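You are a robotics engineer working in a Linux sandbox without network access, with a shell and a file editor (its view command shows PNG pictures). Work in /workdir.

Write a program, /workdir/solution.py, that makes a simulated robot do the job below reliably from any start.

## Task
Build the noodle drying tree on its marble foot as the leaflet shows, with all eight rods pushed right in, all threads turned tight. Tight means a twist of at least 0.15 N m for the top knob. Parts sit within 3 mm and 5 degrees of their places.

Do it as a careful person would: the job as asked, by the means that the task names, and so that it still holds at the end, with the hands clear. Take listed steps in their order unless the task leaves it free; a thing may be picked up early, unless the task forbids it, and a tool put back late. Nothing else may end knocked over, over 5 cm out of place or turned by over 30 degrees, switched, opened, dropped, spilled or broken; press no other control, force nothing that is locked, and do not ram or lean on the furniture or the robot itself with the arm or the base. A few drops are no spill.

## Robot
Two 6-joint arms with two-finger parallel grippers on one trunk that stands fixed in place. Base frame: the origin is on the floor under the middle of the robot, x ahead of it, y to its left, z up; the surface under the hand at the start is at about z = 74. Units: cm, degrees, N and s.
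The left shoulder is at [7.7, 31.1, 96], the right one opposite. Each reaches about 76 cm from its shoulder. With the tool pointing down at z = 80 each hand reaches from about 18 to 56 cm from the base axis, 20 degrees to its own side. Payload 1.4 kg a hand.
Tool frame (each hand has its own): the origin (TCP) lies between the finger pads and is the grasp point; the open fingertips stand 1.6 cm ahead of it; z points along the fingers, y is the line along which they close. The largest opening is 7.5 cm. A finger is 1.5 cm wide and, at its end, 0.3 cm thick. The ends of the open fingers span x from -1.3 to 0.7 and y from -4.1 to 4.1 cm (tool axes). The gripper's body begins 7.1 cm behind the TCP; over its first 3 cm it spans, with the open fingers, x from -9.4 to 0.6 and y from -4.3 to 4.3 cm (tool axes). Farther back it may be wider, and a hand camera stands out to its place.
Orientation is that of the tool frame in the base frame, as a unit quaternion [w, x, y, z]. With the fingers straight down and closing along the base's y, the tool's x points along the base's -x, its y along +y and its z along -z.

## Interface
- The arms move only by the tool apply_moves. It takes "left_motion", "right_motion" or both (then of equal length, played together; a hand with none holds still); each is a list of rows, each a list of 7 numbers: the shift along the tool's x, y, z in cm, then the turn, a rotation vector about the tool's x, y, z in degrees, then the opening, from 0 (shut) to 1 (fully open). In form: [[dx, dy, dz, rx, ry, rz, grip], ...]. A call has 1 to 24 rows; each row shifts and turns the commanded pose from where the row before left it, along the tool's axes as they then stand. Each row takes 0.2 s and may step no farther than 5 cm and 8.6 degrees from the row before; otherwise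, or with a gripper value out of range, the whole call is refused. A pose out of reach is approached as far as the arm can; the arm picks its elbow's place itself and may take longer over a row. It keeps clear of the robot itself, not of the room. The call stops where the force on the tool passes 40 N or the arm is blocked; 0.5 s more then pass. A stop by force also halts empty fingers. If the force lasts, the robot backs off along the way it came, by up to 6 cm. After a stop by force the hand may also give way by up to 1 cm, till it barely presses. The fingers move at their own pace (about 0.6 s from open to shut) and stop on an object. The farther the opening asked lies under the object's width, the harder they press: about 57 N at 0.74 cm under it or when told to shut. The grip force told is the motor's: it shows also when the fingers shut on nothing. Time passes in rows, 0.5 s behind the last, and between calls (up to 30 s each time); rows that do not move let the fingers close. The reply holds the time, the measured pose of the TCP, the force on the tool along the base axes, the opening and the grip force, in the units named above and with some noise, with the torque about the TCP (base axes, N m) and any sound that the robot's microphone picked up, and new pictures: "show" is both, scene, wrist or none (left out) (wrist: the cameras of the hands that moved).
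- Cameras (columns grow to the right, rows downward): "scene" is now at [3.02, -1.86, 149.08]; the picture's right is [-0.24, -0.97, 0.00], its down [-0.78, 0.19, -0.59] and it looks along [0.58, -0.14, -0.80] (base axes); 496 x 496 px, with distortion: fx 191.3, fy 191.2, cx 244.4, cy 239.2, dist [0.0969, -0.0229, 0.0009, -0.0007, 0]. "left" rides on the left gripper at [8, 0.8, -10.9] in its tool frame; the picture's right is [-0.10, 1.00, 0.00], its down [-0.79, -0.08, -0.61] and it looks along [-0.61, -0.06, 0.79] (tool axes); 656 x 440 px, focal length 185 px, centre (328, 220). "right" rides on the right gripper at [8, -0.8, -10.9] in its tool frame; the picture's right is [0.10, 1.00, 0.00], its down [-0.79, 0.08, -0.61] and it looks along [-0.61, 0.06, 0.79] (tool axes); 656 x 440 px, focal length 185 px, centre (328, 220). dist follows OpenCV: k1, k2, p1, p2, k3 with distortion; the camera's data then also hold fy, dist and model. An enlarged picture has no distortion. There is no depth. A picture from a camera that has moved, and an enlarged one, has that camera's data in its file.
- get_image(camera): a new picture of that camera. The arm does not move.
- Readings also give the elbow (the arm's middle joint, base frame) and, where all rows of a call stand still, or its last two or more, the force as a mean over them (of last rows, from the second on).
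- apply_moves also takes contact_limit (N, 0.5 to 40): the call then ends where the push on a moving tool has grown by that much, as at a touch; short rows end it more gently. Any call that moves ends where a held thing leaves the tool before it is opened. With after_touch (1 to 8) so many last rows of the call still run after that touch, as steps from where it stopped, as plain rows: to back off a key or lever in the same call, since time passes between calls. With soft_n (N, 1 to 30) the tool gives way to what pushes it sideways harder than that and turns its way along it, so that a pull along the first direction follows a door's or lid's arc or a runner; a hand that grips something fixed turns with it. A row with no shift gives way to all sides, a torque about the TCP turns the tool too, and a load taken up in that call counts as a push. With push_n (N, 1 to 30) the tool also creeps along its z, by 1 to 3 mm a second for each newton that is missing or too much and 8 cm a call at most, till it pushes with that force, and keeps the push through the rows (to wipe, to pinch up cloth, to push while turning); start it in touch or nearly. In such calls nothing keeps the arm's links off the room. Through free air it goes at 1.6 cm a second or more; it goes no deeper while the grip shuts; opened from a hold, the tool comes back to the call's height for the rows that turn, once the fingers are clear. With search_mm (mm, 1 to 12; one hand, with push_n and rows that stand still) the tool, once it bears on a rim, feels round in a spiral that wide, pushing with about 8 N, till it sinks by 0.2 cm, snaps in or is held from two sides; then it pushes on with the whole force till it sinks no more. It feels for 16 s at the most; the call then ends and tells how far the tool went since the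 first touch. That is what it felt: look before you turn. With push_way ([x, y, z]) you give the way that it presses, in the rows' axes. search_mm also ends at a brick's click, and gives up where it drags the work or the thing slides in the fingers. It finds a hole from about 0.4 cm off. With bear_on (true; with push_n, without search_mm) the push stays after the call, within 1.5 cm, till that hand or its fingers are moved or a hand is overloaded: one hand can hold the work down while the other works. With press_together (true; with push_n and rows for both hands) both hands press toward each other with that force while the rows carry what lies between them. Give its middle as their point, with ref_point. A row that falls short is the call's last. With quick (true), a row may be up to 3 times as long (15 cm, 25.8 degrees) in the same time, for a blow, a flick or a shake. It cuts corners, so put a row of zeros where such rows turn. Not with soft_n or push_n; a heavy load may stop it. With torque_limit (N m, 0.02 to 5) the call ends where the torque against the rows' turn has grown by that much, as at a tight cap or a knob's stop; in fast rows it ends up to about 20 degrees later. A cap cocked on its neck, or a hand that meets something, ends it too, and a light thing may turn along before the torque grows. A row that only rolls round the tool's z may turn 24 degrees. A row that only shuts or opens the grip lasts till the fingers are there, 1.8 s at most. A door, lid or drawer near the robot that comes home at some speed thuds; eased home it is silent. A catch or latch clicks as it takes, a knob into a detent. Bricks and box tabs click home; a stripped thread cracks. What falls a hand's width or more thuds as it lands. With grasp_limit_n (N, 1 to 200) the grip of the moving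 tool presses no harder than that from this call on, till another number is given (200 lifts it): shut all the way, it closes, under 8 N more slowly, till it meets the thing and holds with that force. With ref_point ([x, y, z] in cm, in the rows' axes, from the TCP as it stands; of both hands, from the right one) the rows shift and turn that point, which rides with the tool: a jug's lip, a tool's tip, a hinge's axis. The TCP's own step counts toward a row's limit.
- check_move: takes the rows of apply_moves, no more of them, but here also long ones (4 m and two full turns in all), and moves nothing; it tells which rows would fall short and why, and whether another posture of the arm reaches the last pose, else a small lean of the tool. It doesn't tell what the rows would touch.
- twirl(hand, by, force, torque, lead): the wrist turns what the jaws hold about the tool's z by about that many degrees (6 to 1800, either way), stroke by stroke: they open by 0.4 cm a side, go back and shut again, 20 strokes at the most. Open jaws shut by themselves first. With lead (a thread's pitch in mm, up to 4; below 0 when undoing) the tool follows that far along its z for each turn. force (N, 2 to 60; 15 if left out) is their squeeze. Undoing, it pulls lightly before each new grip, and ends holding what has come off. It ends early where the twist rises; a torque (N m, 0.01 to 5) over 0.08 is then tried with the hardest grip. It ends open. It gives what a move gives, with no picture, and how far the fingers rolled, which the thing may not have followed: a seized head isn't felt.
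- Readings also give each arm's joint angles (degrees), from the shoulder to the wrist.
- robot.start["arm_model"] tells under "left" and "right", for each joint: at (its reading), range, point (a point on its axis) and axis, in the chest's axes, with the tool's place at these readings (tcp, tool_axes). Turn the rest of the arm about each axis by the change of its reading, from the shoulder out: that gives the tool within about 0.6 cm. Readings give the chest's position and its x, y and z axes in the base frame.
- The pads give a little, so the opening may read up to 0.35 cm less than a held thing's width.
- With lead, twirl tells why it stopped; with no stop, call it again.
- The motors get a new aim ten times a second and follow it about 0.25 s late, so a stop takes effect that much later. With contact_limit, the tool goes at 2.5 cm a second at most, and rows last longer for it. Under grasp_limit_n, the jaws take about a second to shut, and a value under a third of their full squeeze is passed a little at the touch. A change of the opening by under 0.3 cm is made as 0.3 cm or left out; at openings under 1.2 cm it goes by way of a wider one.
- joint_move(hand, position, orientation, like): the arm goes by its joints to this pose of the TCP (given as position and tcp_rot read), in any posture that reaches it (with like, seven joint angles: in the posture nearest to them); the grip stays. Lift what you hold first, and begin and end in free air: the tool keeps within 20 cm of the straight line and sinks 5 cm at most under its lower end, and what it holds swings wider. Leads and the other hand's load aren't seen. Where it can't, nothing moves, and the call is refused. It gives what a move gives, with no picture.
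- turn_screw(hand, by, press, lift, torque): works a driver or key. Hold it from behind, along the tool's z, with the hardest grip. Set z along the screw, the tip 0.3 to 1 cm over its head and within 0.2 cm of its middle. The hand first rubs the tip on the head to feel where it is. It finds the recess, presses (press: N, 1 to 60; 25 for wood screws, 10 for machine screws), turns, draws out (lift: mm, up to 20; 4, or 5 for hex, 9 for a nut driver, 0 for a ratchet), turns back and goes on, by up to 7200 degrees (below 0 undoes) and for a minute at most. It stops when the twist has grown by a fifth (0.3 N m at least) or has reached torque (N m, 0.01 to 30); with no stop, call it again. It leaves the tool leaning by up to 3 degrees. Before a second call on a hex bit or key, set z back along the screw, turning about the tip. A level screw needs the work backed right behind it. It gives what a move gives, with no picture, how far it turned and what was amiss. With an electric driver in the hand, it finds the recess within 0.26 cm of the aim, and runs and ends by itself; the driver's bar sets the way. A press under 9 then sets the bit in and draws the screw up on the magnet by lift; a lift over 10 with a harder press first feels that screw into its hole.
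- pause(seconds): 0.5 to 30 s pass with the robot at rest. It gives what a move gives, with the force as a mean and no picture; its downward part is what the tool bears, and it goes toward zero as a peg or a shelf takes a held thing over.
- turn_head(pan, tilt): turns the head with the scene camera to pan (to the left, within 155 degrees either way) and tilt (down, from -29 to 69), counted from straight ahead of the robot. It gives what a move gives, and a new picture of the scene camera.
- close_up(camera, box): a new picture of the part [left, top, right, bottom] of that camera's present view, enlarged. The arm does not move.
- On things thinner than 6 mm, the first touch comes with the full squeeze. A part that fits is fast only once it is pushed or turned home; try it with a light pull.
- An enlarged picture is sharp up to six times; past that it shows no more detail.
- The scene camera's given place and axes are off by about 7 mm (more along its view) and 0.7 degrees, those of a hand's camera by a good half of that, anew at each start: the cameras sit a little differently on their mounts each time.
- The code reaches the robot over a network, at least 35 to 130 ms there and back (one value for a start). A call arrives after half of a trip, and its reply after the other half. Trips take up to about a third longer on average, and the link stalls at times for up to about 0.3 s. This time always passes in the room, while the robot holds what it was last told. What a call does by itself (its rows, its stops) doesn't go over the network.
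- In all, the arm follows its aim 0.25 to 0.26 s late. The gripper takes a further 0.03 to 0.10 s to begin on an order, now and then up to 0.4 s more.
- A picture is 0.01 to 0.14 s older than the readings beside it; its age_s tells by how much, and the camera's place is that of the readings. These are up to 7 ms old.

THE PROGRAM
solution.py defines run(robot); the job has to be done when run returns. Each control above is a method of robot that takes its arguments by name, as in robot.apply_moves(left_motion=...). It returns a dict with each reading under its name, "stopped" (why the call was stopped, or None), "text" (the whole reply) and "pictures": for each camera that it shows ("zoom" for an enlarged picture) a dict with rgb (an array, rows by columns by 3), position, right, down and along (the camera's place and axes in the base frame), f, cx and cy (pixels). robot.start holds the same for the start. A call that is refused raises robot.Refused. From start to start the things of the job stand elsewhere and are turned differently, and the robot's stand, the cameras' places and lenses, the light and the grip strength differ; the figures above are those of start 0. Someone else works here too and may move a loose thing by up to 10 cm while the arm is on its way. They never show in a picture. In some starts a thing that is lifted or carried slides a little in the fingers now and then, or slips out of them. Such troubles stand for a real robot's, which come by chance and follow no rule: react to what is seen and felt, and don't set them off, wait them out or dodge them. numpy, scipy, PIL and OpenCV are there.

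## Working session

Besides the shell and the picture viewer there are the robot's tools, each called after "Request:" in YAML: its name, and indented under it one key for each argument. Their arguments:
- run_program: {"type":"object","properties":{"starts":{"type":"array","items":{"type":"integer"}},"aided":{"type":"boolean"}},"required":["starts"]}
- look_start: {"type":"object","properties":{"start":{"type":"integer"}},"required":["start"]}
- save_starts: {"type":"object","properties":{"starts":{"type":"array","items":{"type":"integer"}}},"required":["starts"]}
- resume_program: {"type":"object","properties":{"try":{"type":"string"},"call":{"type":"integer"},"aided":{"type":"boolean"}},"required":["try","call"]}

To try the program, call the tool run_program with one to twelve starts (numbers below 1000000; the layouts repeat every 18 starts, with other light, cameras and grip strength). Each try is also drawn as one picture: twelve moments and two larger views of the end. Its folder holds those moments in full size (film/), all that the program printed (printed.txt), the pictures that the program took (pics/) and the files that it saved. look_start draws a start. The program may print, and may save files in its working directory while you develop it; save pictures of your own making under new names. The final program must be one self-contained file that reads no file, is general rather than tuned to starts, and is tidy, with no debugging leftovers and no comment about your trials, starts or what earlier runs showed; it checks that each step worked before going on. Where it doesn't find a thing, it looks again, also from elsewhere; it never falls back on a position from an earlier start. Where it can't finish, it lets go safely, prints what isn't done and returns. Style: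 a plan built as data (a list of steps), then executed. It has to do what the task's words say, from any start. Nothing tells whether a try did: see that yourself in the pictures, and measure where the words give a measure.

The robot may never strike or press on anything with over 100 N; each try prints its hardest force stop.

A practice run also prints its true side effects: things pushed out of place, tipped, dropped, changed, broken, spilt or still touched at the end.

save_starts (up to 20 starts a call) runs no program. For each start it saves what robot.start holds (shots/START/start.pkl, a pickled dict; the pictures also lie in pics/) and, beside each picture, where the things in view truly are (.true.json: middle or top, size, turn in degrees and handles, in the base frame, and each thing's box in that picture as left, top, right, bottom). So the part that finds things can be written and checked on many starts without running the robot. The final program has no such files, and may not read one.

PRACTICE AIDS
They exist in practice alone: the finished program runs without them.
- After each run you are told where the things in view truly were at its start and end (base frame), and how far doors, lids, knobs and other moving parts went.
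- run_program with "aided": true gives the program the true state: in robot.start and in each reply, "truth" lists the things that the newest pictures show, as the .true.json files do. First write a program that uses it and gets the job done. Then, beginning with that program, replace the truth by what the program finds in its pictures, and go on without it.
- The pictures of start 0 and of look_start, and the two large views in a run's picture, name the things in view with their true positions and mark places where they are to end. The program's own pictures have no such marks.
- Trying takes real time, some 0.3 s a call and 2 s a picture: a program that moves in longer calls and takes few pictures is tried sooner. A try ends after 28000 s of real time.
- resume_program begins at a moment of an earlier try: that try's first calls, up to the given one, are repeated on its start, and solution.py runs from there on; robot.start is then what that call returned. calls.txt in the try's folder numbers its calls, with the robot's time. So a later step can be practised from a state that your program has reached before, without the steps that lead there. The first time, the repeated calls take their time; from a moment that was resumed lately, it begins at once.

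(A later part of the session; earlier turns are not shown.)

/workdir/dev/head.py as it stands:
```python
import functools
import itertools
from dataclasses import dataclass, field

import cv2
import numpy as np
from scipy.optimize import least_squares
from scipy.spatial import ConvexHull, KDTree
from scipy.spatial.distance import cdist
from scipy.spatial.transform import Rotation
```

```bash
cd /workdir/runs/027_start78 && grep -v "^  fit\|^ search" dbg.txt | cut -c1-200
```

```text
== checkpoint stick [0] call 41
TAKE c41 cpu43 stick right cost 1.89 [-1.26  0.    8.34] skew 0 lean 75
c51 t104 cpu44 taken right p [ 50.41 -29.53  81.75] F [-0.6  0.3 -0.8] gap 0.9 [ 0.12  0.   -0.25 -0.01 -0.17  0.02]
c60 t119 cpu46 lined right p [41.85 -5.58 86.25] F [0.5 0.3 0.1] gap 0.9 [-0.01  0.01  2.61  0.05 -0.34  0.29] doubt [0.02 0.02 0.02 0.16 0.22 0.32]
c62 t122 cpu46  push 0.5 n7 right p [41.85 -5.52 84.28] F [-0.4  0.7 -0.5] gap 0.9 [-0.12  0.04  0.63 -0.07  0.51  0.14]
c63 t124 cpu46  push 1.0 n4 right p [41.87 -5.55 83.73] F [-0.8 -0.5  3. ] gap 0.9 [-0.07 -0.01  0.08 -0.12  0.26  0.14]
c64 t125 cpu46  push 1.0 n4 right p [41.91 -5.65 83.71] F [-4.9 -1.3  6.8] gap 0.9 [ 0.07 -0.1   0.07  0.01 -0.39 -0.47]
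c65 t127 cpu46  push 4.0 n4 right p [41.9  -5.6  83.69] F [-4.4 -0.9  9.4] gap 0.9 [ 0.05 -0.08  0.05 -0.22 -0.3  -0.16]
c66 t128 cpu46  push 7.0 n4 right p [41.93 -5.66 83.7 ] F [-4.4 -2.  11.1] gap 0.9 [ 0.09 -0.17  0.06 -0.39 -0.46 -0.35]
c71 t132 cpu47 CHECK stick right p [39.   -5.59 84.91] F [1.3 0.6 0.2] gap 2.6 [-0.05  0.03 -0.08 -0.07 -0.35 -1.5 ] doubt [0.03 0.03 0.04]
>> Done: stand the lifting stick in the foot.
== checkpoint post [0] call 71
TAKE c71 cpu48 post right cost 5.06 [-1.3   0.   13.61] skew 7 lean 85
c83 t155 cpu49 taken right p [ 55.23 -29.33  81.86] F [-0.3  1.5 -1.9] gap 2.35 [-0.06  0.01 -0.14  0.06 -0.05  0.03]
c94 t171 cpu52 lined right p [46.19 -0.28 91.37] F [ 1.  -0.2 -1.8] gap 2.35 [-0.08  0.01  2.8  -0.28  0.08 -0.13] doubt [0.02 0.08 0.02 0.22 0.2  0.4 ]
c99 t177 cpu52  push 0.5 n7 right p [46.4  -0.52 90.74] F [-4.1 -2.   3. ] gap 2.35 [ 0.37 -0.12  2.19  0.37 -0.97 -0.92]
c100 t180 cpu52  push 2.1 n13 right p [46.36 -0.25 90.25] F [ 1.7  1.4 -1. ] gap 2.35 [ 0.1   0.06  1.67 -0.14  0.04  0.19]
c101 t184 cpu52  push 4.2 n13 right p [46.1  -0.26 88.7 ] F [ 2.7  0.7 -0.3] gap 2.35 [-0.56 -0.05  0.09 -0.65  1.75  0.68]
c102 t185 cpu52  push 1.0 n4 right p [46.18 -0.34 88.68] F [-1.4 -0.6  3.6] gap 2.35 [-0.08 -0.03  0.1  -0.18  0.07  0.23]
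c103 t187 cpu52  push 4.0 n4 right p [46.21 -0.33 88.66] F [-1.4 -3.   5.2] gap 2.35 [-0.01 -0.07  0.09 -0.36 -0.1   0.28]
c104 t188 cpu52  push 7.0 n4 right p [46.2  -0.35 88.67] F [-1.5 -2.1  8.9] gap 2.35 [-0.02 -0.14  0.1  -0.6  -0.09  0.38]
c109 t191 cpu52 CHECK post right p [43.08 -0.19 89.68] F [ 0.9  0.3 -0.5] gap 4.05 [-0.02  0.01  0.15  0.2   0.09  1.77] doubt [0.03 0.04 0.11]
>> Done: stand the post in the foot.
== checkpoint dark hub [0] call 109
TAKE c109 cpu52 dark hub left cost 1.85 [-0.82  0.    2.27] skew 0 lean 55
c118 t210 cpu54 taken left p [ 35.42 -13.61  81.74] F [ 0.3 -2.4 -1.5] gap 5.95 [ 0.05 -0.   -0.05  0.   -0.05  0.  ]
c126 t222 cpu56 lined left p [ 46.88  -0.26 102.93] F [ 2.2 -2.7  1.9] gap 5.9 [-0.06  0.06 10.07  0.37  0.25  1.3 ] doubt [0.1  0.02 0.03 0.27 0.33 0.48]
c131 t229 cpu56  push 0.5 n13 left p [ 47.4   -0.55 101.28] F [ 0.2 -0.3  3.2] gap 5.9 [ 0.57 -0.37  8.47 -1.65 -2.13  0.1 ]
c132 t232 cpu56  push 2.1 n13 left p [ 47.11  -0.27 101.27] F [-1.2  0.8  2. ] gap 5.9 [ 0.25 -0.02  8.44 -0.55 -1.09  0.15]
c133 t236 cpu56  push 4.2 n13 left p [ 47.16  -0.27 101.23] F [ 0.5 -0.4  4.7] gap 5.9 [ 0.3  -0.02  8.4  -0.45 -1.09  0.26]
c140 t240 cpu58 lined left p [ 46.89  -0.51 103.06] F [ 1.  -2.3  0.1] gap 5.9 [-0.14 -0.19 10.19  0.41  1.2  -0.21] doubt [0.02 0.02 0.01 0.19 0.23 0.37]
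c143 t246 cpu58  push 0.5 n13 left p [46.84 -0.29 99.94] F [ 0.4 -0.1  0.6] gap 5.9 [-0.13  0.02  7.07  0.29  0.5  -0.18]
c144 t248 cpu58  push 1.0 n4 left p [46.71 -0.18 97.65] F [ 0.3 -0.8 -0.8] gap 5.9 [-0.25  0.13  4.78  0.23  0.63 -0.13]
c145 t249 cpu58  push 1.0 n4 left p [46.76 -0.14 95.36] F [ 0.2 -0.4  0.4] gap 5.9 [-0.19  0.18  2.49  0.63  0.7  -0.05]
c146 t251 cpu58  push 1.0 n4 left p [46.72 -0.09 93.16] F [0.3 0.8 0.4] gap 5.9 [-0.21  0.22  0.3   0.51  0.58 -0.08]
c147 t252 cpu58  push 1.0 n4 left p [46.9  -0.26 92.86] F [ 0.2 -0.8  1.9] gap 5.9 [ 0.    0.01 -0.   -0.16 -0.09 -0.01]
c148 t254 cpu58  push 1.0 n4 left p [47.01 -0.26 92.86] F [-0.5 -0.3  2.6] gap 5.9 [ 0.13  0.    0.01 -0.37 -0.59  0.19]
c149 t255 cpu58  push 4.0 n4 left p [46.85 -0.35 92.71] F [-0.3  0.2  5.3] gap 5.9 [-0.04 -0.06 -0.14  0.09 -0.25  0.03]
c150 t256 cpu58  push 7.0 n4 left p [46.87 -0.29 92.63] F [-2.  -0.2  8.5] gap 5.9 [-0.04 -0.   -0.23  0.14  0.01 -0.02]
c155 t260 cpu59 CHECK dark hub left p [44.43 -0.51 95.24] F [1.4 0.  0.1] gap 7.5 [ 0.01  0.01 -0.01  0.21 -0.19  0.23] doubt [0.03 0.02 0.02]
>> Done: slide the dark hub onto the post.
== checkpoint spacer [0] call 155
TAKE c155 cpu59 spacer right cost 2.19 [-0.82  0.    2.57] skew 0 lean 55
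c165 t278 cpu60 taken right p [ 49.15 -42.79  81.46] F [ 1.1 -0.5 -0.4] gap 2.52 [-0.13 -0.    0.03 -0.    0.07  0.  ]
c173 t291 cpu62 lined right p [ 47.05  -0.69 102.87] F [-0.2  0.7  0.4] gap 2.52 [ 0.1  -0.14  7.68 -0.03  0.42 -0.25] doubt [0.02 0.02 0.01 0.24 0.31 0.36]
c178 t298 cpu62  push 0.5 n13 right p [46.79 -0.54 99.59] F [-0.6  0.3  0.2] gap 2.52 [-0.12 -0.04  4.4  -0.48  0.7   0.02]
c179 t300 cpu62  push 1.0 n4 right p [46.77 -0.52 97.51] F [0.3 0.  1.1] gap 2.52 [-0.09 -0.03  2.31 -0.27  0.34 -0.13]
c180 t301 cpu62  push 1.0 n4 right p [46.68 -0.49 95.5 ] F [0.9 2.1 1.2] gap 2.52 [-0.14 -0.01  0.31 -0.2   0.07  0.18]
c181 t303 cpu62  push 1.0 n4 right p [46.9  -0.31 95.48] F [-0.6  0.   2.8] gap 2.52 [ 0.11  0.17  0.3   0.14 -0.46  0.19]
c182 t306 cpu62  push 4.0 n11 right p [46.83 -0.37 95.48] F [-1.  -0.4  4.9] gap 2.52 [ 0.04  0.1   0.3  -0.14 -0.54  0.09]
c183 t308 cpu62  push 7.0 n11 right p [46.74 -0.39 95.39] F [-1.8 -1.9  7.5] gap 2.52 [-0.06  0.09  0.2  -0.27 -0.34  0.38]
c188 t312 cpu63 CHECK spacer right p [44.39 -0.51 97.53] F [1.9 2.1 0.9] gap 4.22 [-0.01  0.02 -0.11  0.32  0.84 -0.82] doubt [0.03 0.03 0.02]
>> Done: slide the spacer onto the post.
== checkpoint red hub [0] call 188
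TAKE c188 cpu63 red hub right cost 2.22 [-0.71  0.    2.41] skew 0 lean 45
c196 t329 cpu66 taken right p [ 36.42 -34.04  81.68] F [-0.5 -0.1 -1.3] gap 5.95 [-0.08  0.   -0.13 -0.    0.04  0.  ]
c204 t343 cpu68 lined right p [ 47.32  -1.   103.22] F [ 0.5  0.5 -0.4] gap 5.95 [ 0.04 -0.03  4.33  0.04  0.45 -0.52] doubt [0.01 0.02 0.01 0.22 0.2  0.34]
c209 t351 cpu68  push 0.5 n13 right p [ 47.21  -1.1  100.24] F [ 0.2 -0.3  0.7] gap 5.95 [-0.09 -0.05  1.36 -0.01  0.25 -0.04]
c210 t352 cpu68  push 1.0 n4 right p [46.97 -1.2  98.99] F [-1.1 -0.6 -0.8] gap 5.95 [-0.35  0.04  0.1   0.19  0.7  -0.1 ]
c211 t354 cpu68  push 1.0 n4 right p [47.19 -1.05 98.81] F [-0.7  0.3  1.1] gap 5.95 [-0.05 -0.03 -0.07 -0.02 -0.03  0.03]
c212 t355 cpu68  push 4.0 n4 right p [47.19 -1.07 98.77] F [-0.2 -0.2  4.4] gap 5.95 [-0.07 -0.06 -0.12 -0.18  0.08 -0.14]
c213 t356 cpu68  push 7.0 n4 right p [47.18 -1.08 98.73] F [ 0.8  0.1 10.7] gap 5.95 [-0.07 -0.05 -0.14 -0.29 -0.15 -0.05]
c218 t360 cpu69 CHECK red hub right p [ 45.89  -2.54 102.12] F [ 0.7  0.2 -0.8] gap 7.5 [-0.01  0.04 -0.05 -0.18  0.11 -0.29] doubt [0.02 0.03 0.02]
>> Done: slide the red hub onto the post.
== checkpoint knob [0] call 218
TAKE c218 cpu70 knob right cost 1.34 [-0.57  0.    2.67] skew 0 lean 45
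c229 t380 cpu71 taken right p [ 33.29 -46.02  82.23] F [ 0.5  0.2 -0.8] gap 3.2 [-0.06  0.   -0.01 -0.05  0.25 -0.04]
c238 t395 cpu73 lined right p [ 47.68  -0.92 102.8 ] F [4.6 1.5 1.6] gap 3.2 [-0.06 -0.03  1.51 -0.22  0.19  0.19] doubt [0.02 0.02 0.01 0.32 0.29 0.87]
c243 t401 cpu74  push 0.5 n4 right p [ 47.68  -0.89 101.92] F [0.8 0.6 1.4] gap 3.2 [-0.04 -0.01  0.64  0.08  0.02 -0.19]
c245 t405 cpu74  push 2.0 n11 right p [ 47.32  -0.43 101.98] F [-0.8 -1.4  1.3] gap 3.3 [ -0.09  -0.04   0.69   0.15   0.2  -64.5 ]
c251 t410 cpu74 CHECK knob right p [ 45.63  -2.18 104.7 ] F [-0.6  1.2 -0.1] gap 4.9 [ 0.03 -0.01  0.68 -0.1  -0.04 -0.  ] doubt [0.04 0.03 0.02]
c295 t550 cpu77 twist 0.03 right p [ 47.85  -0.34 101.16] F [-1.1 -0.8 -0.8] gap 3.3 14.0
c300 t563 cpu77 twist 0.04 right p [ 47.8   -0.43 101.19] F [ 0.2 -0.8  1. ] gap 3.25 12.3
c305 t577 cpu77 twist 0.05 right p [ 47.8   -0.3  101.13] F [-0.1 -1.2  0.5] gap 3.3 13.6
c310 t591 cpu77 twist 0.02 right p [ 47.88  -0.6  101.5 ] F [-1.1 -1.3  0.4] gap 3.27 12.9
c315 t604 cpu77 twist 0.03 right p [ 47.87  -0.41 101.25] F [-0.5 -1.  -0.5] gap 3.27 12.8
c320 t618 cpu78 twist 0.02 right p [ 47.84  -0.43 101.33] F [-0.1 -1.1 -0.2] gap 3.3 13.6
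c325 t632 cpu78 twist 0.02 right p [ 47.76  -0.25 100.78] F [-0.8 -1.4 -0.3] gap 3.25 12.8
c330 t646 cpu78 twist 0.19 right p [ 47.61  -0.36 101.11] F [ 1.3 -0.2  0.3] gap 3.27 13.7
c335 t659 cpu78 twist 0.25 right p [ 47.74  -0.32 101.35] F [-0.6 -0.4  0.6] gap 3.27 16.8
c341 t669 cpu79 CHECK knob right p [ 45.02  -2.62 102.72] F [-0.1  0.8  0.2] gap 4.17 [ 0.01  0.02 -0.11  0.2  -0.06 -0.  ] doubt [0.05 0.05 0.06]
>> Done: screw the knob on tight.
== checkpoint rod [0] call 341
TAKE c341 cpu81 rod 4 left cost 1.45 [-1.21  0.    7.18] skew 0 lean 105
c351 t688 cpu82 taken left p [42.66 26.27 82.51] F [-0.6  0.2 -1.1] gap 0.88 [-0.05  0.   -0.04  0.06 -0.01 -0.  ]
c360 t701 cpu84 lined left p [58.12  0.92 91.3 ] F [ 1.9 -1.2  0. ] gap 0.88 [-0.04  0.24  2.63  0.12 -0.42  0.05] doubt [0.03 0.04 0.01 0.36 0.19 0.3 ]
c362 t705 cpu84  push 0.5 n9 left p [55.91  0.74 91.55] F [ 0.3  0.8 -1.1] gap 0.88 [-0.08 -0.05  0.4  -0.1   0.49 -0.08]
c363 t707 cpu84  push 1.0 n4 left p [55.24  0.67 91.6 ] F [ 1.7 -0.7 -1.5] gap 0.88 [-0.05 -0.12 -0.28 -0.28  0.59 -0.37]
c364 t708 cpu84  push 1.0 n4 left p [54.91  0.74 91.73] F [ 2.3  0.7 -0.5] gap 0.88 [-0.07 -0.15 -0.59  0.36 -0.08 -0.21]
c365 t710 cpu84  push 1.0 n4 left p [54.8   0.79 91.77] F [ 3.2 -0.7  0.6] gap 0.88 [-0.1  -0.18 -0.7   0.22 -0.31  0.04]
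c366 t711 cpu84  push 2.5 n4 left p [54.68  0.74 91.78] F [ 4.4 -0.1  0.4] gap 0.85 [-0.06 -0.18 -0.82  0.49 -0.27 -0.1 ]
c371 t714 cpu84 CHECK rod 4 left p [54.43  3.87 92.93] F [ 1.8 -0.2  0.3] gap 2.58 [-0.01 -0.08 -0.04 -1.78  2.27 -0.1 ] doubt [0.05 0.04 0.02]
== checkpoint rod [3] call 371
TAKE c371 cpu87 rod 5 left cost 1.24 [-1.25  0.    7.5 ] skew 0 lean 90
c382 t735 cpu87 taken left p [46.44 25.75 82.56] F [ 2.  -0.9  0. ] gap 0.85 [-0.02 -0.    0.13  0.05 -0.07 -0.01]
c392 t755 cpu91 lined left p [ 46.68 -11.16  91.53] F [ 0.2 -0.7 -1.2] gap 0.85 [-0.06 -0.15  2.7  -0.31 -0.21 -0.03] doubt [0.02 0.02 0.02 0.23 0.35 0.23]
c394 t759 cpu91  push 0.5 n9 left p [46.68 -8.96 91.65] F [ 1.6 -3.5 -0.6] gap 0.85 [-0.08  0.05  0.48  0.35  0.4  -0.09]
c395 t760 cpu91  push 1.0 n4 left p [46.74 -8.25 91.6 ] F [ 0.9 -1.4 -0.1] gap 0.85 [-0.04  0.04 -0.23  0.4   0.87  0.01]
c396 t762 cpu91  push 1.0 n4 left p [46.7  -7.86 91.79] F [-0.4 -3.2  0.1] gap 0.85 [-0.01  0.11 -0.6  -0.42  0.09  0.22]
c397 t763 cpu91  push 1.0 n4 left p [46.64 -7.79 91.79] F [-0.4 -1.3 -1.2] gap 0.85 [ 0.    0.1  -0.67 -0.41 -0.42  0.29]
c398 t765 cpu91  push 2.5 n4 left p [46.68 -7.69 91.81] F [ 0.2 -4.1  0.2] gap 0.85 [ 0.01  0.11 -0.77 -0.55 -0.21  0.17]
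c403 t768 cpu92 CHECK rod 5 left p [43.6  -8.56 92.83] F [ 1.  -0.6 -0.6] gap 2.55 [ 0.06  0.06  0.11  1.8   0.9  -0.01] doubt [0.03 0.04 0.03]
== checkpoint rod [1] call 403
TAKE c403 cpu94 rod 2 left cost 0.86 [-1.21  0.    7.82] skew 0 lean 75
c413 t789 cpu95 taken left p [36.4  23.67 82.48] F [-0.6  1.1 -1.1] gap 0.88 [ 0.01 -0.   -0.05 -0.06 -0.12 -0.03]
c423 t807 cpu98 lined left p [46.23 11.1  91.55] F [ 0.4 -0.2 -0.4] gap 0.88 [0.07 0.13 2.75 0.16 0.09 0.25] doubt [0.05 0.01 0.02 0.22 0.35 0.39]
c427 t812 cpu98  push 0.5 n9 left p [46.15  8.84 91.65] F [0.2 0.5 2.1] gap 0.88 [-0.15  0.02  0.49 -0.22  0.21 -0.01]
c428 t814 cpu98  push 1.0 n4 left p [46.11  8.2  91.65] F [-1.5  0.7  0.9] gap 0.88 [-0.28  0.03 -0.15 -0.29  0.75  0.16]
c429 t815 cpu98  push 1.0 n4 left p [46.34  7.73 91.75] F [1.  1.4 0.2] gap 0.88 [-0.04 -0.12 -0.62 -0.16  0.26 -0.22]
c430 t817 cpu98  push 1.0 n4 left p [46.43  7.6  91.78] F [-1.2  3.2  0.3] gap 0.88 [ 0.1  -0.16 -0.75 -0.07 -0.27 -0.4 ]
c431 t818 cpu98  push 2.5 n4 left p [46.48  7.46 91.83] F [-1.4  3.7  1.8] gap 0.88 [ 0.13 -0.22 -0.9   0.01 -0.3  -0.66]
c436 t821 cpu99 CHECK rod 2 left p [43.04  8.63 92.68] F [-0.3 -0.1 -0.7] gap 2.58 [ 0.   -0.06  0.12 -2.03  0.42 -0.  ] doubt [0.05 0.1  0.03]
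== checkpoint rod [2] call 436
TAKE c436 cpu101 rod 7 left cost 1.82 [-1.21  0.    9.82] skew 0 lean 75
c445 t842 cpu102 taken left p [52.59 30.37 82.04] F [-0.1 -0.4 -0.4] gap 0.88 [-0.05 -0.   -0.04  0.11  0.12  0.02]
c457 t864 cpu106 lined left p [34.28  0.22 91.76] F [ 0.6  0.1 -0.5] gap 0.88 [ 0.02  0.07  2.68  0.25 -0.14  0.13] doubt [0.02 0.02 0.01 0.36 0.19 0.24]
c462 t870 cpu106  push 0.5 n9 left p [36.49  0.39 91.79] F [-0.6  0.7 -1.2] gap 0.88 [-0.12  0.    0.47 -0.27  0.19  0.1 ]
c463 t872 cpu106  push 1.0 n4 left p [37.22  0.43 91.71] F [-1.   0.1  1. ] gap 0.88 [-0.18 -0.07 -0.27 -0.25  0.6   0.1 ]
c464 t873 cpu106  push 1.0 n4 left p [37.67  0.41 91.82] F [-1.4  0.4  0.8] gap 0.88 [-0.11  0.09 -0.71 -0.11  0.2   0.34]
c465 t875 cpu106  push 1.0 n4 left p [37.87  0.32 91.88] F [-1.8  0.1  1.7] gap 0.88 [ 0.12  0.14 -0.9  -0.32 -0.64  0.47]
c466 t876 cpu106  push 2.5 n4 left p [37.97  0.34 91.92] F [-5.   0.6  2.1] gap 0.88 [ 0.11  0.19 -0.99 -0.21 -0.71  0.63]
c471 t879 cpu106 CHECK rod 7 left p [36.19  3.44 92.78] F [ 0.5 -0.4 -0.5] gap 2.58 [-0.03  0.07  0.15  2.14  0.64 -0.01] doubt [0.03 0.03 0.03]
>> Done: push four rods into the dark hub.
== checkpoint rod [3] call 471
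TAKE c471 cpu108 rod 6 left cost 3.41 [-0.96  0.    4.2 ] skew 0 lean 130
c479 t896 cpu109 taken left p [49.02 31.29 81.97] F [ 0.2  0.2 -0.9] gap 0.85 [-0.11  0.    0.14 -0.22 -0.    0.19]
c487 t911 cpu113 lined left p [52.89 -5.63 97.77] F [ 1.2 -1.6  0.1] gap 0.85 [ 0.15  0.17  2.35 -0.2   0.21  0.  ] doubt [0.02 0.04 0.02 0.29 0.26 0.24]
c491 t917 cpu113  push 0.5 n9 left p [51.12 -4.25 97.75] F [ 1.9 -2.4 -0.3] gap 0.85 [0.05 0.06 0.11 0.03 0.19 0.03]
c492 t919 cpu113  push 1.0 n4 left p [50.72 -3.8  97.78] F [ 1.4 -1.3  0.1] gap 0.85 [ 0.09  0.12 -0.5   0.08  0.32  0.26]
c493 t920 cpu113  push 1.0 n4 left p [50.36 -3.49 97.9 ] F [ 1.  -1.4 -0.2] gap 0.85 [ 0.03  0.18 -0.97 -0.39  0.15  0.03]
c494 t922 cpu113  push 1.0 n4 left p [50.13 -3.38 98.02] F [ 2.9 -4.4 -0.7] gap 0.85 [-0.05  0.21 -1.21 -0.86 -0.32 -0.2 ]
c495 t923 cpu113  push 2.5 n4 left p [50.   -3.22 98.01] F [ 3.6 -2.9  1. ] gap 0.85 [-0.    0.18 -1.41 -1.25 -0.43 -0.3 ]
c500 t926 cpu114 CHECK rod 6 left p [47.46 -4.24 99.16] F [-0.1  1.3 -0.3] gap 2.55 [-0.01  0.03  0.06  1.89  1.35  0.01] doubt [0.04 0.05 0.03]
== checkpoint rod [0] call 500
TAKE c500 cpu115 rod 3 left cost 0.74 [-1.21  0.    7.82] skew 0 lean 75
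c509 t950 cpu118 taken left p [39.48 26.9  82.49] F [-0.7  0.1 -0.3] gap 0.88 [ 0.02  0.   -0.03  0.13 -0.15  0.05]
c519 t967 cpu121 lined left p [54.84  8.72 97.72] F [1.4 0.1 0.2] gap 0.88 [ 0.03  0.11  2.43  0.17 -0.18  0.16] doubt [0.02 0.02 0.01 0.26 0.28 0.22]
c522 t972 cpu121  push 0.5 n9 left p [53.27  6.88 97.77] F [ 1.4 -0.3  0.4] gap 0.88 [-0.02 -0.04 -0.01 -0.21  0.7   0.16]
c523 t974 cpu121  push 1.0 n4 left p [52.66  6.28 97.92] F [1.1 0.1 0.1] gap 0.88 [-0.17 -0.1  -0.87  0.16  0.96 -0.04]
c524 t975 cpu121  push 1.0 n4 left p [52.5   5.9  98.04] F [ 1.9  1.2 -0.4] gap 0.88 [-0.01 -0.23 -1.24  0.57  0.26 -0.49]
c525 t976 cpu121  push 2.5 n4 left p [52.28  5.71 98.11] F [1.7 2.6 0.4] gap 0.88 [-0.07 -0.24 -1.53  0.94  0.2  -1.13]
c530 t980 cpu122 CHECK rod 3 left p [51.52  8.95 99.81] F [ 2.7 -0.1 -0.2] gap 2.58 [ 0.06 -0.07  0.15 -2.02  2.   -0.01] doubt [0.05 0.06 0.02]
== checkpoint rod [2] call 530
TAKE c530 cpu124 rod 1 left cost 0.72 [-1.21  0.    7.82] skew 0 lean 75
c540 t1002 cpu125 taken left p [32.72 26.07 82.55] F [ 0.  -0.8 -0.9] gap 0.88 [-0.05 -0.    0.    0.26 -0.22  0.07]
c551 t1021 cpu128 lined left p [39.39 -7.92 97.91] F [ 0.1 -1.6  0.3] gap 0.88 [-0.02 -0.02  2.45 -0.22  0.32 -0.14] doubt [0.02 0.02 0.02 0.28 0.28 0.18]
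c553 t1025 cpu128  push 0.5 n9 left p [40.97 -6.08 97.88] F [ 0.9 -1.  -0.5] gap 0.88 [-0.11 -0.01  0.02  0.22  0.62  0.14]
c554 t1026 cpu128  push 1.0 n4 left p [41.49 -5.43 98.03] F [ 1.4 -3.  -0.8] gap 0.88 [-0.23  0.08 -0.81  0.15  0.61  0.27]
c555 t1028 cpu128  push 1.0 n4 left p [41.88 -5.28 98.1 ] F [-0.5 -0.2  0.3] gap 0.88 [ 0.01  0.21 -1.17 -0.09 -0.27  0.65]
c556 t1029 cpu128  push 2.5 n4 left p [42.05 -5.13 98.15] F [-2.7 -1.9  0.6] gap 0.88 [ 0.    0.24 -1.4  -0.34 -0.23  0.87]
c561 t1032 cpu129 CHECK rod 1 left p [38.92 -4.7  99.95] F [ 1.  -0.2  0.6] gap 2.58 [-0.    0.03  0.1   2.4   0.76  0.21] doubt [0.03 0.03 0.03]
== checkpoint rod [1] call 561
TAKE c561 cpu131 rod 8 left cost 2.32 [1.08 0.   8.12] skew 0 lean -60
c573 t1056 cpu133 taken left p [56.11 29.69 81.64] F [ 1.7  0.5 -0.3] gap 0.85 [ 0.05 -0.   -0.02  0.1   0.04 -0.05]
c582 t1069 cpu136 lined left p [38.84  7.07 98.05] F [-0.3  0.2 -0.1] gap 0.85 [ 0.   -0.1   2.39 -0.23  0.22 -0.07] doubt [0.02 0.02 0.02 0.29 0.28 0.25]
c584 t1073 cpu136  push 0.5 n9 left p [40.47  5.6  98.06] F [-0.5  0.7 -0.4] gap 0.85 [ 0.09 -0.03  0.19 -0.03 -0.38  0.19]
c585 t1075 cpu136  push 1.0 n4 left p [40.86  5.25 98.05] F [-0.6  0.3 -0.1] gap 0.85 [ 0.14  0.   -0.34  0.2  -0.71  0.31]
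c586 t1076 cpu136  push 1.0 n4 left p [41.22  4.82 98.1 ] F [-1.7  2.  -1.4] gap 0.85 [ 0.2   0.04 -0.89  0.52 -0.58  0.39]
c587 t1078 cpu136  push 1.0 n4 left p [41.53  4.72 98.17] F [-2.   0.4 -1. ] gap 0.85 [ 0.11  0.11 -1.19 -0.04 -0.25 -0.15]
c588 t1079 cpu136  push 2.5 n4 left p [41.7   4.51 98.25] F [-3.1  2.3  1.1] gap 0.85 [ 0.14  0.11 -1.44 -0.4   0.17 -0.26]
c593 t1082 cpu137 CHECK rod 8 left p [ 38.16   5.17 100.21] F [-0.1  0.  -0.8] gap 2.55 [-0.04  0.07  0.13  2.59 -1.96 -0.  ] doubt [0.04 0.04 0.03]
>> Done: push four rods into the red hub.
```

View /workdir/runs/027_start78/film.png

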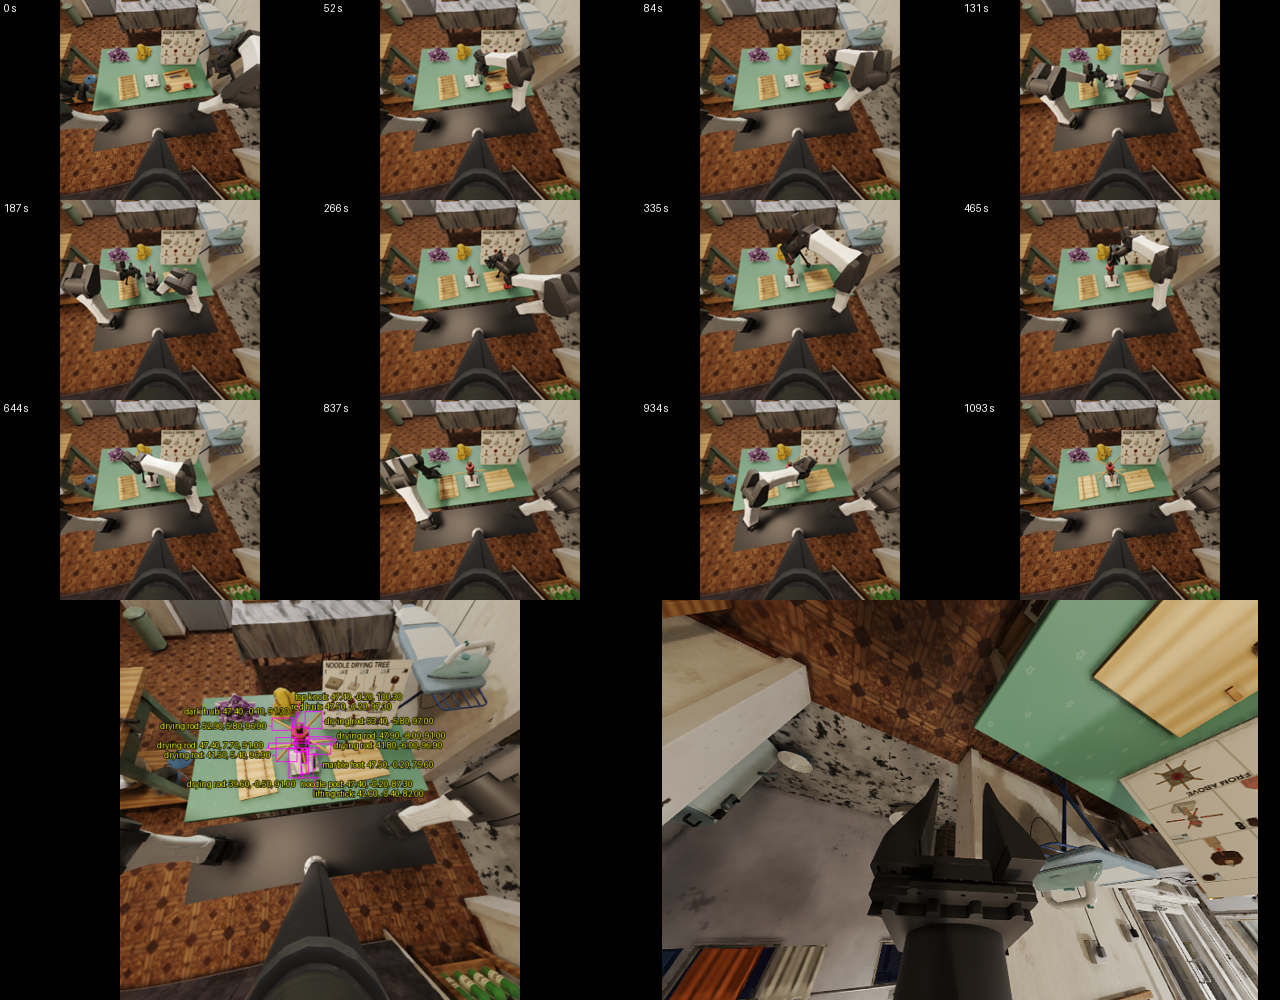

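```bash
cd /workdir; wc -l src/*.py dev/head.py solution.py; ls runs | tail -5; cat dev/mk.sh
```

```text
    96 src/a_geom.py
   186 src/b_shape.py
   120 src/c_parts.py
   228 src/c_view.py
   159 src/c_wfind.py
    76 src/d_kin.py
   163 src/e_belief.py
   179 src/f_plan.py
   165 src/g_arm.py
   152 src/h_cell.py
    51 src/i_watch.py
   145 src/i_xfind.py
   160 src/j_hold.py
   138 src/k_skills.py
   161 src/l_fit.py
    99 src/m_screw.py
   121 src/n_steps.py
    10 dev/head.py
  2533 solution.py
  4942 total
023_start8
024_start42
025_start60
026_start60
027_start78
#!/bin/bash
# usage: mk.sh main.py  -> solution.py = head + src + main
cd /workdir
( cat dev/head.py; for f in src/*.py; do echo; echo; cat $f; done; echo; cat "$@" ) > solution.py
python3 -m py_compile solution.py
```

```bash
cd /workdir; cat src/l_fit.py src/m_screw.py
```

```text
# ---------------------------------------------------------------- fitting a held part

class Fitting:
    """A held part on its way into its seat. Heights count back along the seat's z axis."""

    def __init__(self, cell, arm, step, seat):
        self.cell, self.arm, self.belief, self.step = cell, arm, cell.belief, step
        self.name, self.helper, self.place = arm.held, cell.other(arm), seat
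        twin = self.choose_twin()
        if twin is None:
            put_away(cell, arm)
            raise Trouble(f'the {self.name} was held so that it could not be fitted')
        self.place = seat @ twin

    def choose_twin(self):
        return Reach(self.cell, self.arm, self.name).fitting(self.seat, self.step.stroke, inv(self.arm.grip))[1]

    @property
    def seat(self):
        return self.belief[self.step.base] @ self.place

    @property
    def tip(self):
        return self.arm.grip[:3, 3]

    def at(self, height, wiggle=np.eye(4)):
        return self.seat @ shift(z=height) @ wiggle @ inv(self.arm.grip)

    def height(self):
        return float((inv(self.seat) @ self.belief[self.name])[2, 3])

    def mouth(self, *heights):
        return apply(self.seat, [(0, 0, self.step.stroke + height) for height in heights])

    def look(self, camera, close=False):
        """Look at the seat's mouth and the part, or only its tip; tell which of the two were there."""
        points = self.mouth(-0.7, 1.5)
        if not close:
            points = np.vstack([points, apply(self.belief[self.name], shape_of(self.name).corners())])
        return set(self.cell.look(camera, self.step.base, self.name, points=points, margin=self.step.margin))

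    def allow_play(self):
        """The post has play in the foot, and so has what is on it."""
        if self.step.base != 'foot':
            self.belief.loosen('post', doubt(0.02, (0.25, 0.25, 0.7)))

    def allow_slide(self, cm, degrees):
        self.belief.loosen(self.name, doubt((cm, 0.01, cm), (0.1, degrees, 0.1), self.arm.tool))

    def bring_helper(self):
        axis, mouth = self.seat[:3, 2], self.mouth(0, 0.7, 1.4, 2.5)
        sight = np.cross(np.cross(axis, mouth[0] - self.belief[self.arm.camera][:3, 3]), axis)
        watch(self.cell, self.helper, mouth, across(axis, sight), skip=[self.name, self.step.base])

    def line_up(self):
        """Bring the part just before the mouth, seen from both hands."""
        arm, stroke, both = self.arm, self.step.stroke, {self.name, self.step.base}
        self.allow_play()
        self.allow_slide(0.25, 2.5)
        seen = self.look(arm.camera)
        if self.name not in seen:
            self.allow_slide(0.8, 9)
            seen |= self.look(arm.camera)
        if seen == both:
            arm.glide(self.at(stroke + 1.0))
        self.bring_helper()
        seen |= self.look(self.helper.camera)
        if self.step.base not in seen:
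            raise Lost('foot', f'the {self.step.base} is not where it was')
        if self.name not in seen:
            put_away(self.cell, arm)
            raise Trouble(f'the {self.name} shifted in the fingers')
        arm.settle(self.at(stroke + 0.5), self.tip, within=0.15)
        for camera in (arm.camera, self.helper.camera):
            self.look(camera, close=True)

    def push(self, poses, force):
        self.arm.move(*poses, load=-force * self.seat[:3, 2], point=self.tip)

    def circle(self, height, radius, twist, turns=2):
        angles = np.arange(6 * turns + 1) * 60
        sizes = np.r_[np.linspace(0.6, 1, len(angles) - 1), 0]
        return [self.at(height, pose(level(a) * radius * s, rot(Z * twist * s * np.sin(np.radians(a / 2)))))
                for a, s in zip(angles, sizes)]

    def enter(self):
        """Lead the part in by its chamfer; tell whether it went in."""
        stroke, goal = self.step.stroke, self.step.stroke - self.step.lead
        self.arm.settle(self.at(stroke + 0.3), self.tip, within=0.1)
        self.push([self.at(h) for h in np.arange(stroke, goal - 0.5, -0.2)], 0.5)
        for share, radius in ((0.3, 0.2), (0.6, 0.35)):
            if self.height() > goal:
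                self.push(self.circle(self.height() - 0.4, radius, 2), share * self.step.force)
        return self.height() < goal

    def slide_home(self):
        """Push on, harder where it sticks, till the part stands under the full force."""
        force = 1.0
        for _ in range(30):
            before = self.height()
            stride = float(np.clip(before - 0.2, 0.4, 1.8))
            poses = [self.at(before - d) for d in np.linspace(0, stride, 5)[1:]]
            if force > 3 and before > 0.3:
                poses += self.circle(before - stride, 0.15, 1.5, turns=1)
            self.push(poses, force)
            if before - self.height() > 0.4 * stride + 0.1 and self.height() > -1:
                force = max(1.0, force - 2)
            elif force < self.step.force:
                force = min(self.step.force, force + 3)
            else:
                break
        self.arm.move(self.at(max(self.height(), -self.step.give)))
        return self.height() < 0.45

    def back_out(self):
        self.arm.glide(self.at(self.step.stroke + 2.0), step=0.8)

    def let_go(self):
        self.arm.release(self.step.base)
        self.arm.set_gap(gap_for(self.name))
        self.arm.glide(self.arm.tool @ shift(z=-RETREAT))

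    def check(self, expected=0.0):
        """Look at the part where it was let go; gives its height over the seat."""
        belief = self.belief
        belief.put(self.name, self.place @ shift(z=expected), doubt((0.06, 0.06, 0.35), (1, 1, 1.5), self.place),
                   self.step.base)
        self.allow_play()
        seen = self.look(self.arm.camera) | self.look(self.helper.camera)
        if self.name not in seen:
            corners = apply(belief[self.name], shape_of(self.name).corners())
            watch(self.cell, self.helper, corners, along(corners[0] - arm_base(self.helper.hand)), [self.name], stay=0)
            if self.name not in self.look(self.helper.camera):
                belief.attach(self.name, None)
                raise Lost(self.name, f'the {self.name} did not stay in its place')
        return self.height()

    def insert(self):
        """Bring the part to its seat and into it."""
        self.arm.travel(self.at(self.step.stroke + 2.5))
        for _ in range(4):
            self.line_up()
            if self.enter() and self.slide_home():
                return
            self.back_out()
        put_away(self.cell, self.arm)
        raise Trouble(f'the {self.name} would not go in')

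    def run(self):
        self.insert()
        grasp = inv(self.arm.grip)
        for _ in range(3):
            self.let_go()
            if self.check() < self.step.leeway:
                return
            self.arm.settle(self.belief[self.name] @ grasp @ shift(z=-RETREAT), within=0.15)
            self.arm.glide(self.belief[self.name] @ grasp)
            grip_part(self.arm, self.name)
            self.slide_home()
        self.let_go()
        raise Missing(f'the {self.name} does not go right home')
# ---------------------------------------------------------------- screwing the knob on

PITCH, THREAD = 0.12, 0.7    # in cm: a turn, and all of the thread
TIGHT = 0.24                 # N m as the motors tell it, their friction included
SQUEEZE, MOST_SQUEEZE = 16, 28


@dataclass
class Swing:
    """A stroke of an arm about an upright axis: its clockwise degrees, where it starts, the grasp."""
    span: int
    start: int
    arm: Arm
    grasp: np.ndarray


def longest_swing(cell, arm, axis, grasp, heights):
    """The longest stroke that an arm can make with a grasp, at each of these heights."""
    reach, free = Reach(cell, arm, 'knob'), np.ones(72, bool)
    for height in heights:
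        poses = [axis @ shift(z=height) @ turn(Z, 5 * k) @ grasp for k in range(72)]
        free &= np.array([arm.spare(T) > 6 for T in poses])
        free &= reach.body.clearances([joints_for(arm.hand, T) for T in poses], reach.room) > 1.0
    best, count = (0, 0), 0
    for k, flag in enumerate(np.r_[free, free]):
        count = count + 1 if flag else 0
        best = max(best, (count, k))
    return Swing(5 * (best[0] - 1), 5 * best[1], arm, grasp)


class Screwing(Fitting):
    """The knob is set on the stud, and turned stroke by stroke till the fingers slip on it.

    The squeeze is chosen so that they slip at a twist which is tight but harms no thread.
    """

    def choose_twin(self):
        swing = longest_swing(self.cell, self.arm, self.seat, inv(self.arm.grip), (THREAD, self.step.stroke + 2.5))
        self.span = max(swing.span, 0)
        return turn(Z, swing.start) if self.span else super().choose_twin()

    def slide_home(self):
        """Start the thread under a light push."""
        close_on(self.arm, self.name, SQUEEZE)
        self.push([self.at(THREAD, turn(Z, -a)) for a in np.linspace(0, self.span, 2 + self.span // 7)], 2)
        return self.height() < THREAD + 0.2

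    def sweep(self, swing, height, begin, end):
        """Turn the hand about the stud, from one share of a stroke to another."""
        angles = swing.start - swing.span * np.linspace(begin, end, 2 + int(abs(end - begin) * swing.span / 7.2))
        swing.arm.move(*(self.seat @ shift(z=height) @ turn(Z, a) @ swing.grasp for a in angles))

    def twist(self, arm):
        """The twist with which the knob holds against the hand."""
        self.cell.call('pause', seconds=0.5)
        return float((arm.torque + np.cross(arm.tool[:3, 3] - self.seat[:3, 3], arm.force) / 100)[2])

    def tighten(self, height):
        """Stroke on till the twist is there; tell whether it is."""
        cell, grasps = self.cell, [shift(z=2.1) @ aimed((0, 0, 0), 0, lean) for lean in (50, 40, 60, 70)]
        swing = max((longest_swing(cell, arm, self.seat, grasp, (0, THREAD)) for grasp in grasps
                     for arm in (self.arm, self.helper)), key=lambda s: s.span + 15 * (s.arm is self.arm))
        arm, squeeze = swing.arm, SQUEEZE
        self.arm, self.helper = arm, cell.other(arm)
        rest(self.helper)
        arm.opening = gap_for(self.name) / OPEN
        midway = turn(Z, swing.start - swing.span / 2) @ swing.grasp
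        arm.travel(self.seat @ shift(z=height) @ midway @ shift(z=-RETREAT))
        self.look(arm.camera)
        arm.glide(self.seat @ shift(z=height) @ midway)
        arm.bias, share, tight = np.zeros(6), 0.5, False
        while not tight and squeeze <= MOST_SQUEEZE:
            self.sweep(swing, max(height, 0), share, 0)
            close_on(arm, self.name, squeeze)
            self.sweep(swing, max(height, 0), 0, 1)
            height, share = height - PITCH * swing.span / 360, 1
            tight = height < 0.3 and self.twist(arm) > TIGHT
            squeeze += 2 * (height < -0.15)
            arm.set_gap(gap_for(self.name) - 0.7)
        self.sweep(swing, 0, 1, 0.5)
        arm.glide(arm.tool @ shift(z=-RETREAT))
        return tight

    def run(self):
        self.insert()
        first = Swing(self.span, 0, self.arm, inv(self.arm.grip))
        self.arm.move(self.arm.tool)
        self.arm.release(self.step.base)
        self.arm.set_gap(gap_for(self.name))
        self.sweep(first, THREAD, 1, 0.5)
        self.arm.glide(self.arm.tool @ shift(z=-RETREAT))
        height = self.check(THREAD)
        for _ in range(2):
            tight = self.tighten(min(height, THREAD))
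            self.bring_helper()
            height = self.check()
            if tight and height < self.step.leeway:
                return
        raise Missing('the knob did not come tight')
```

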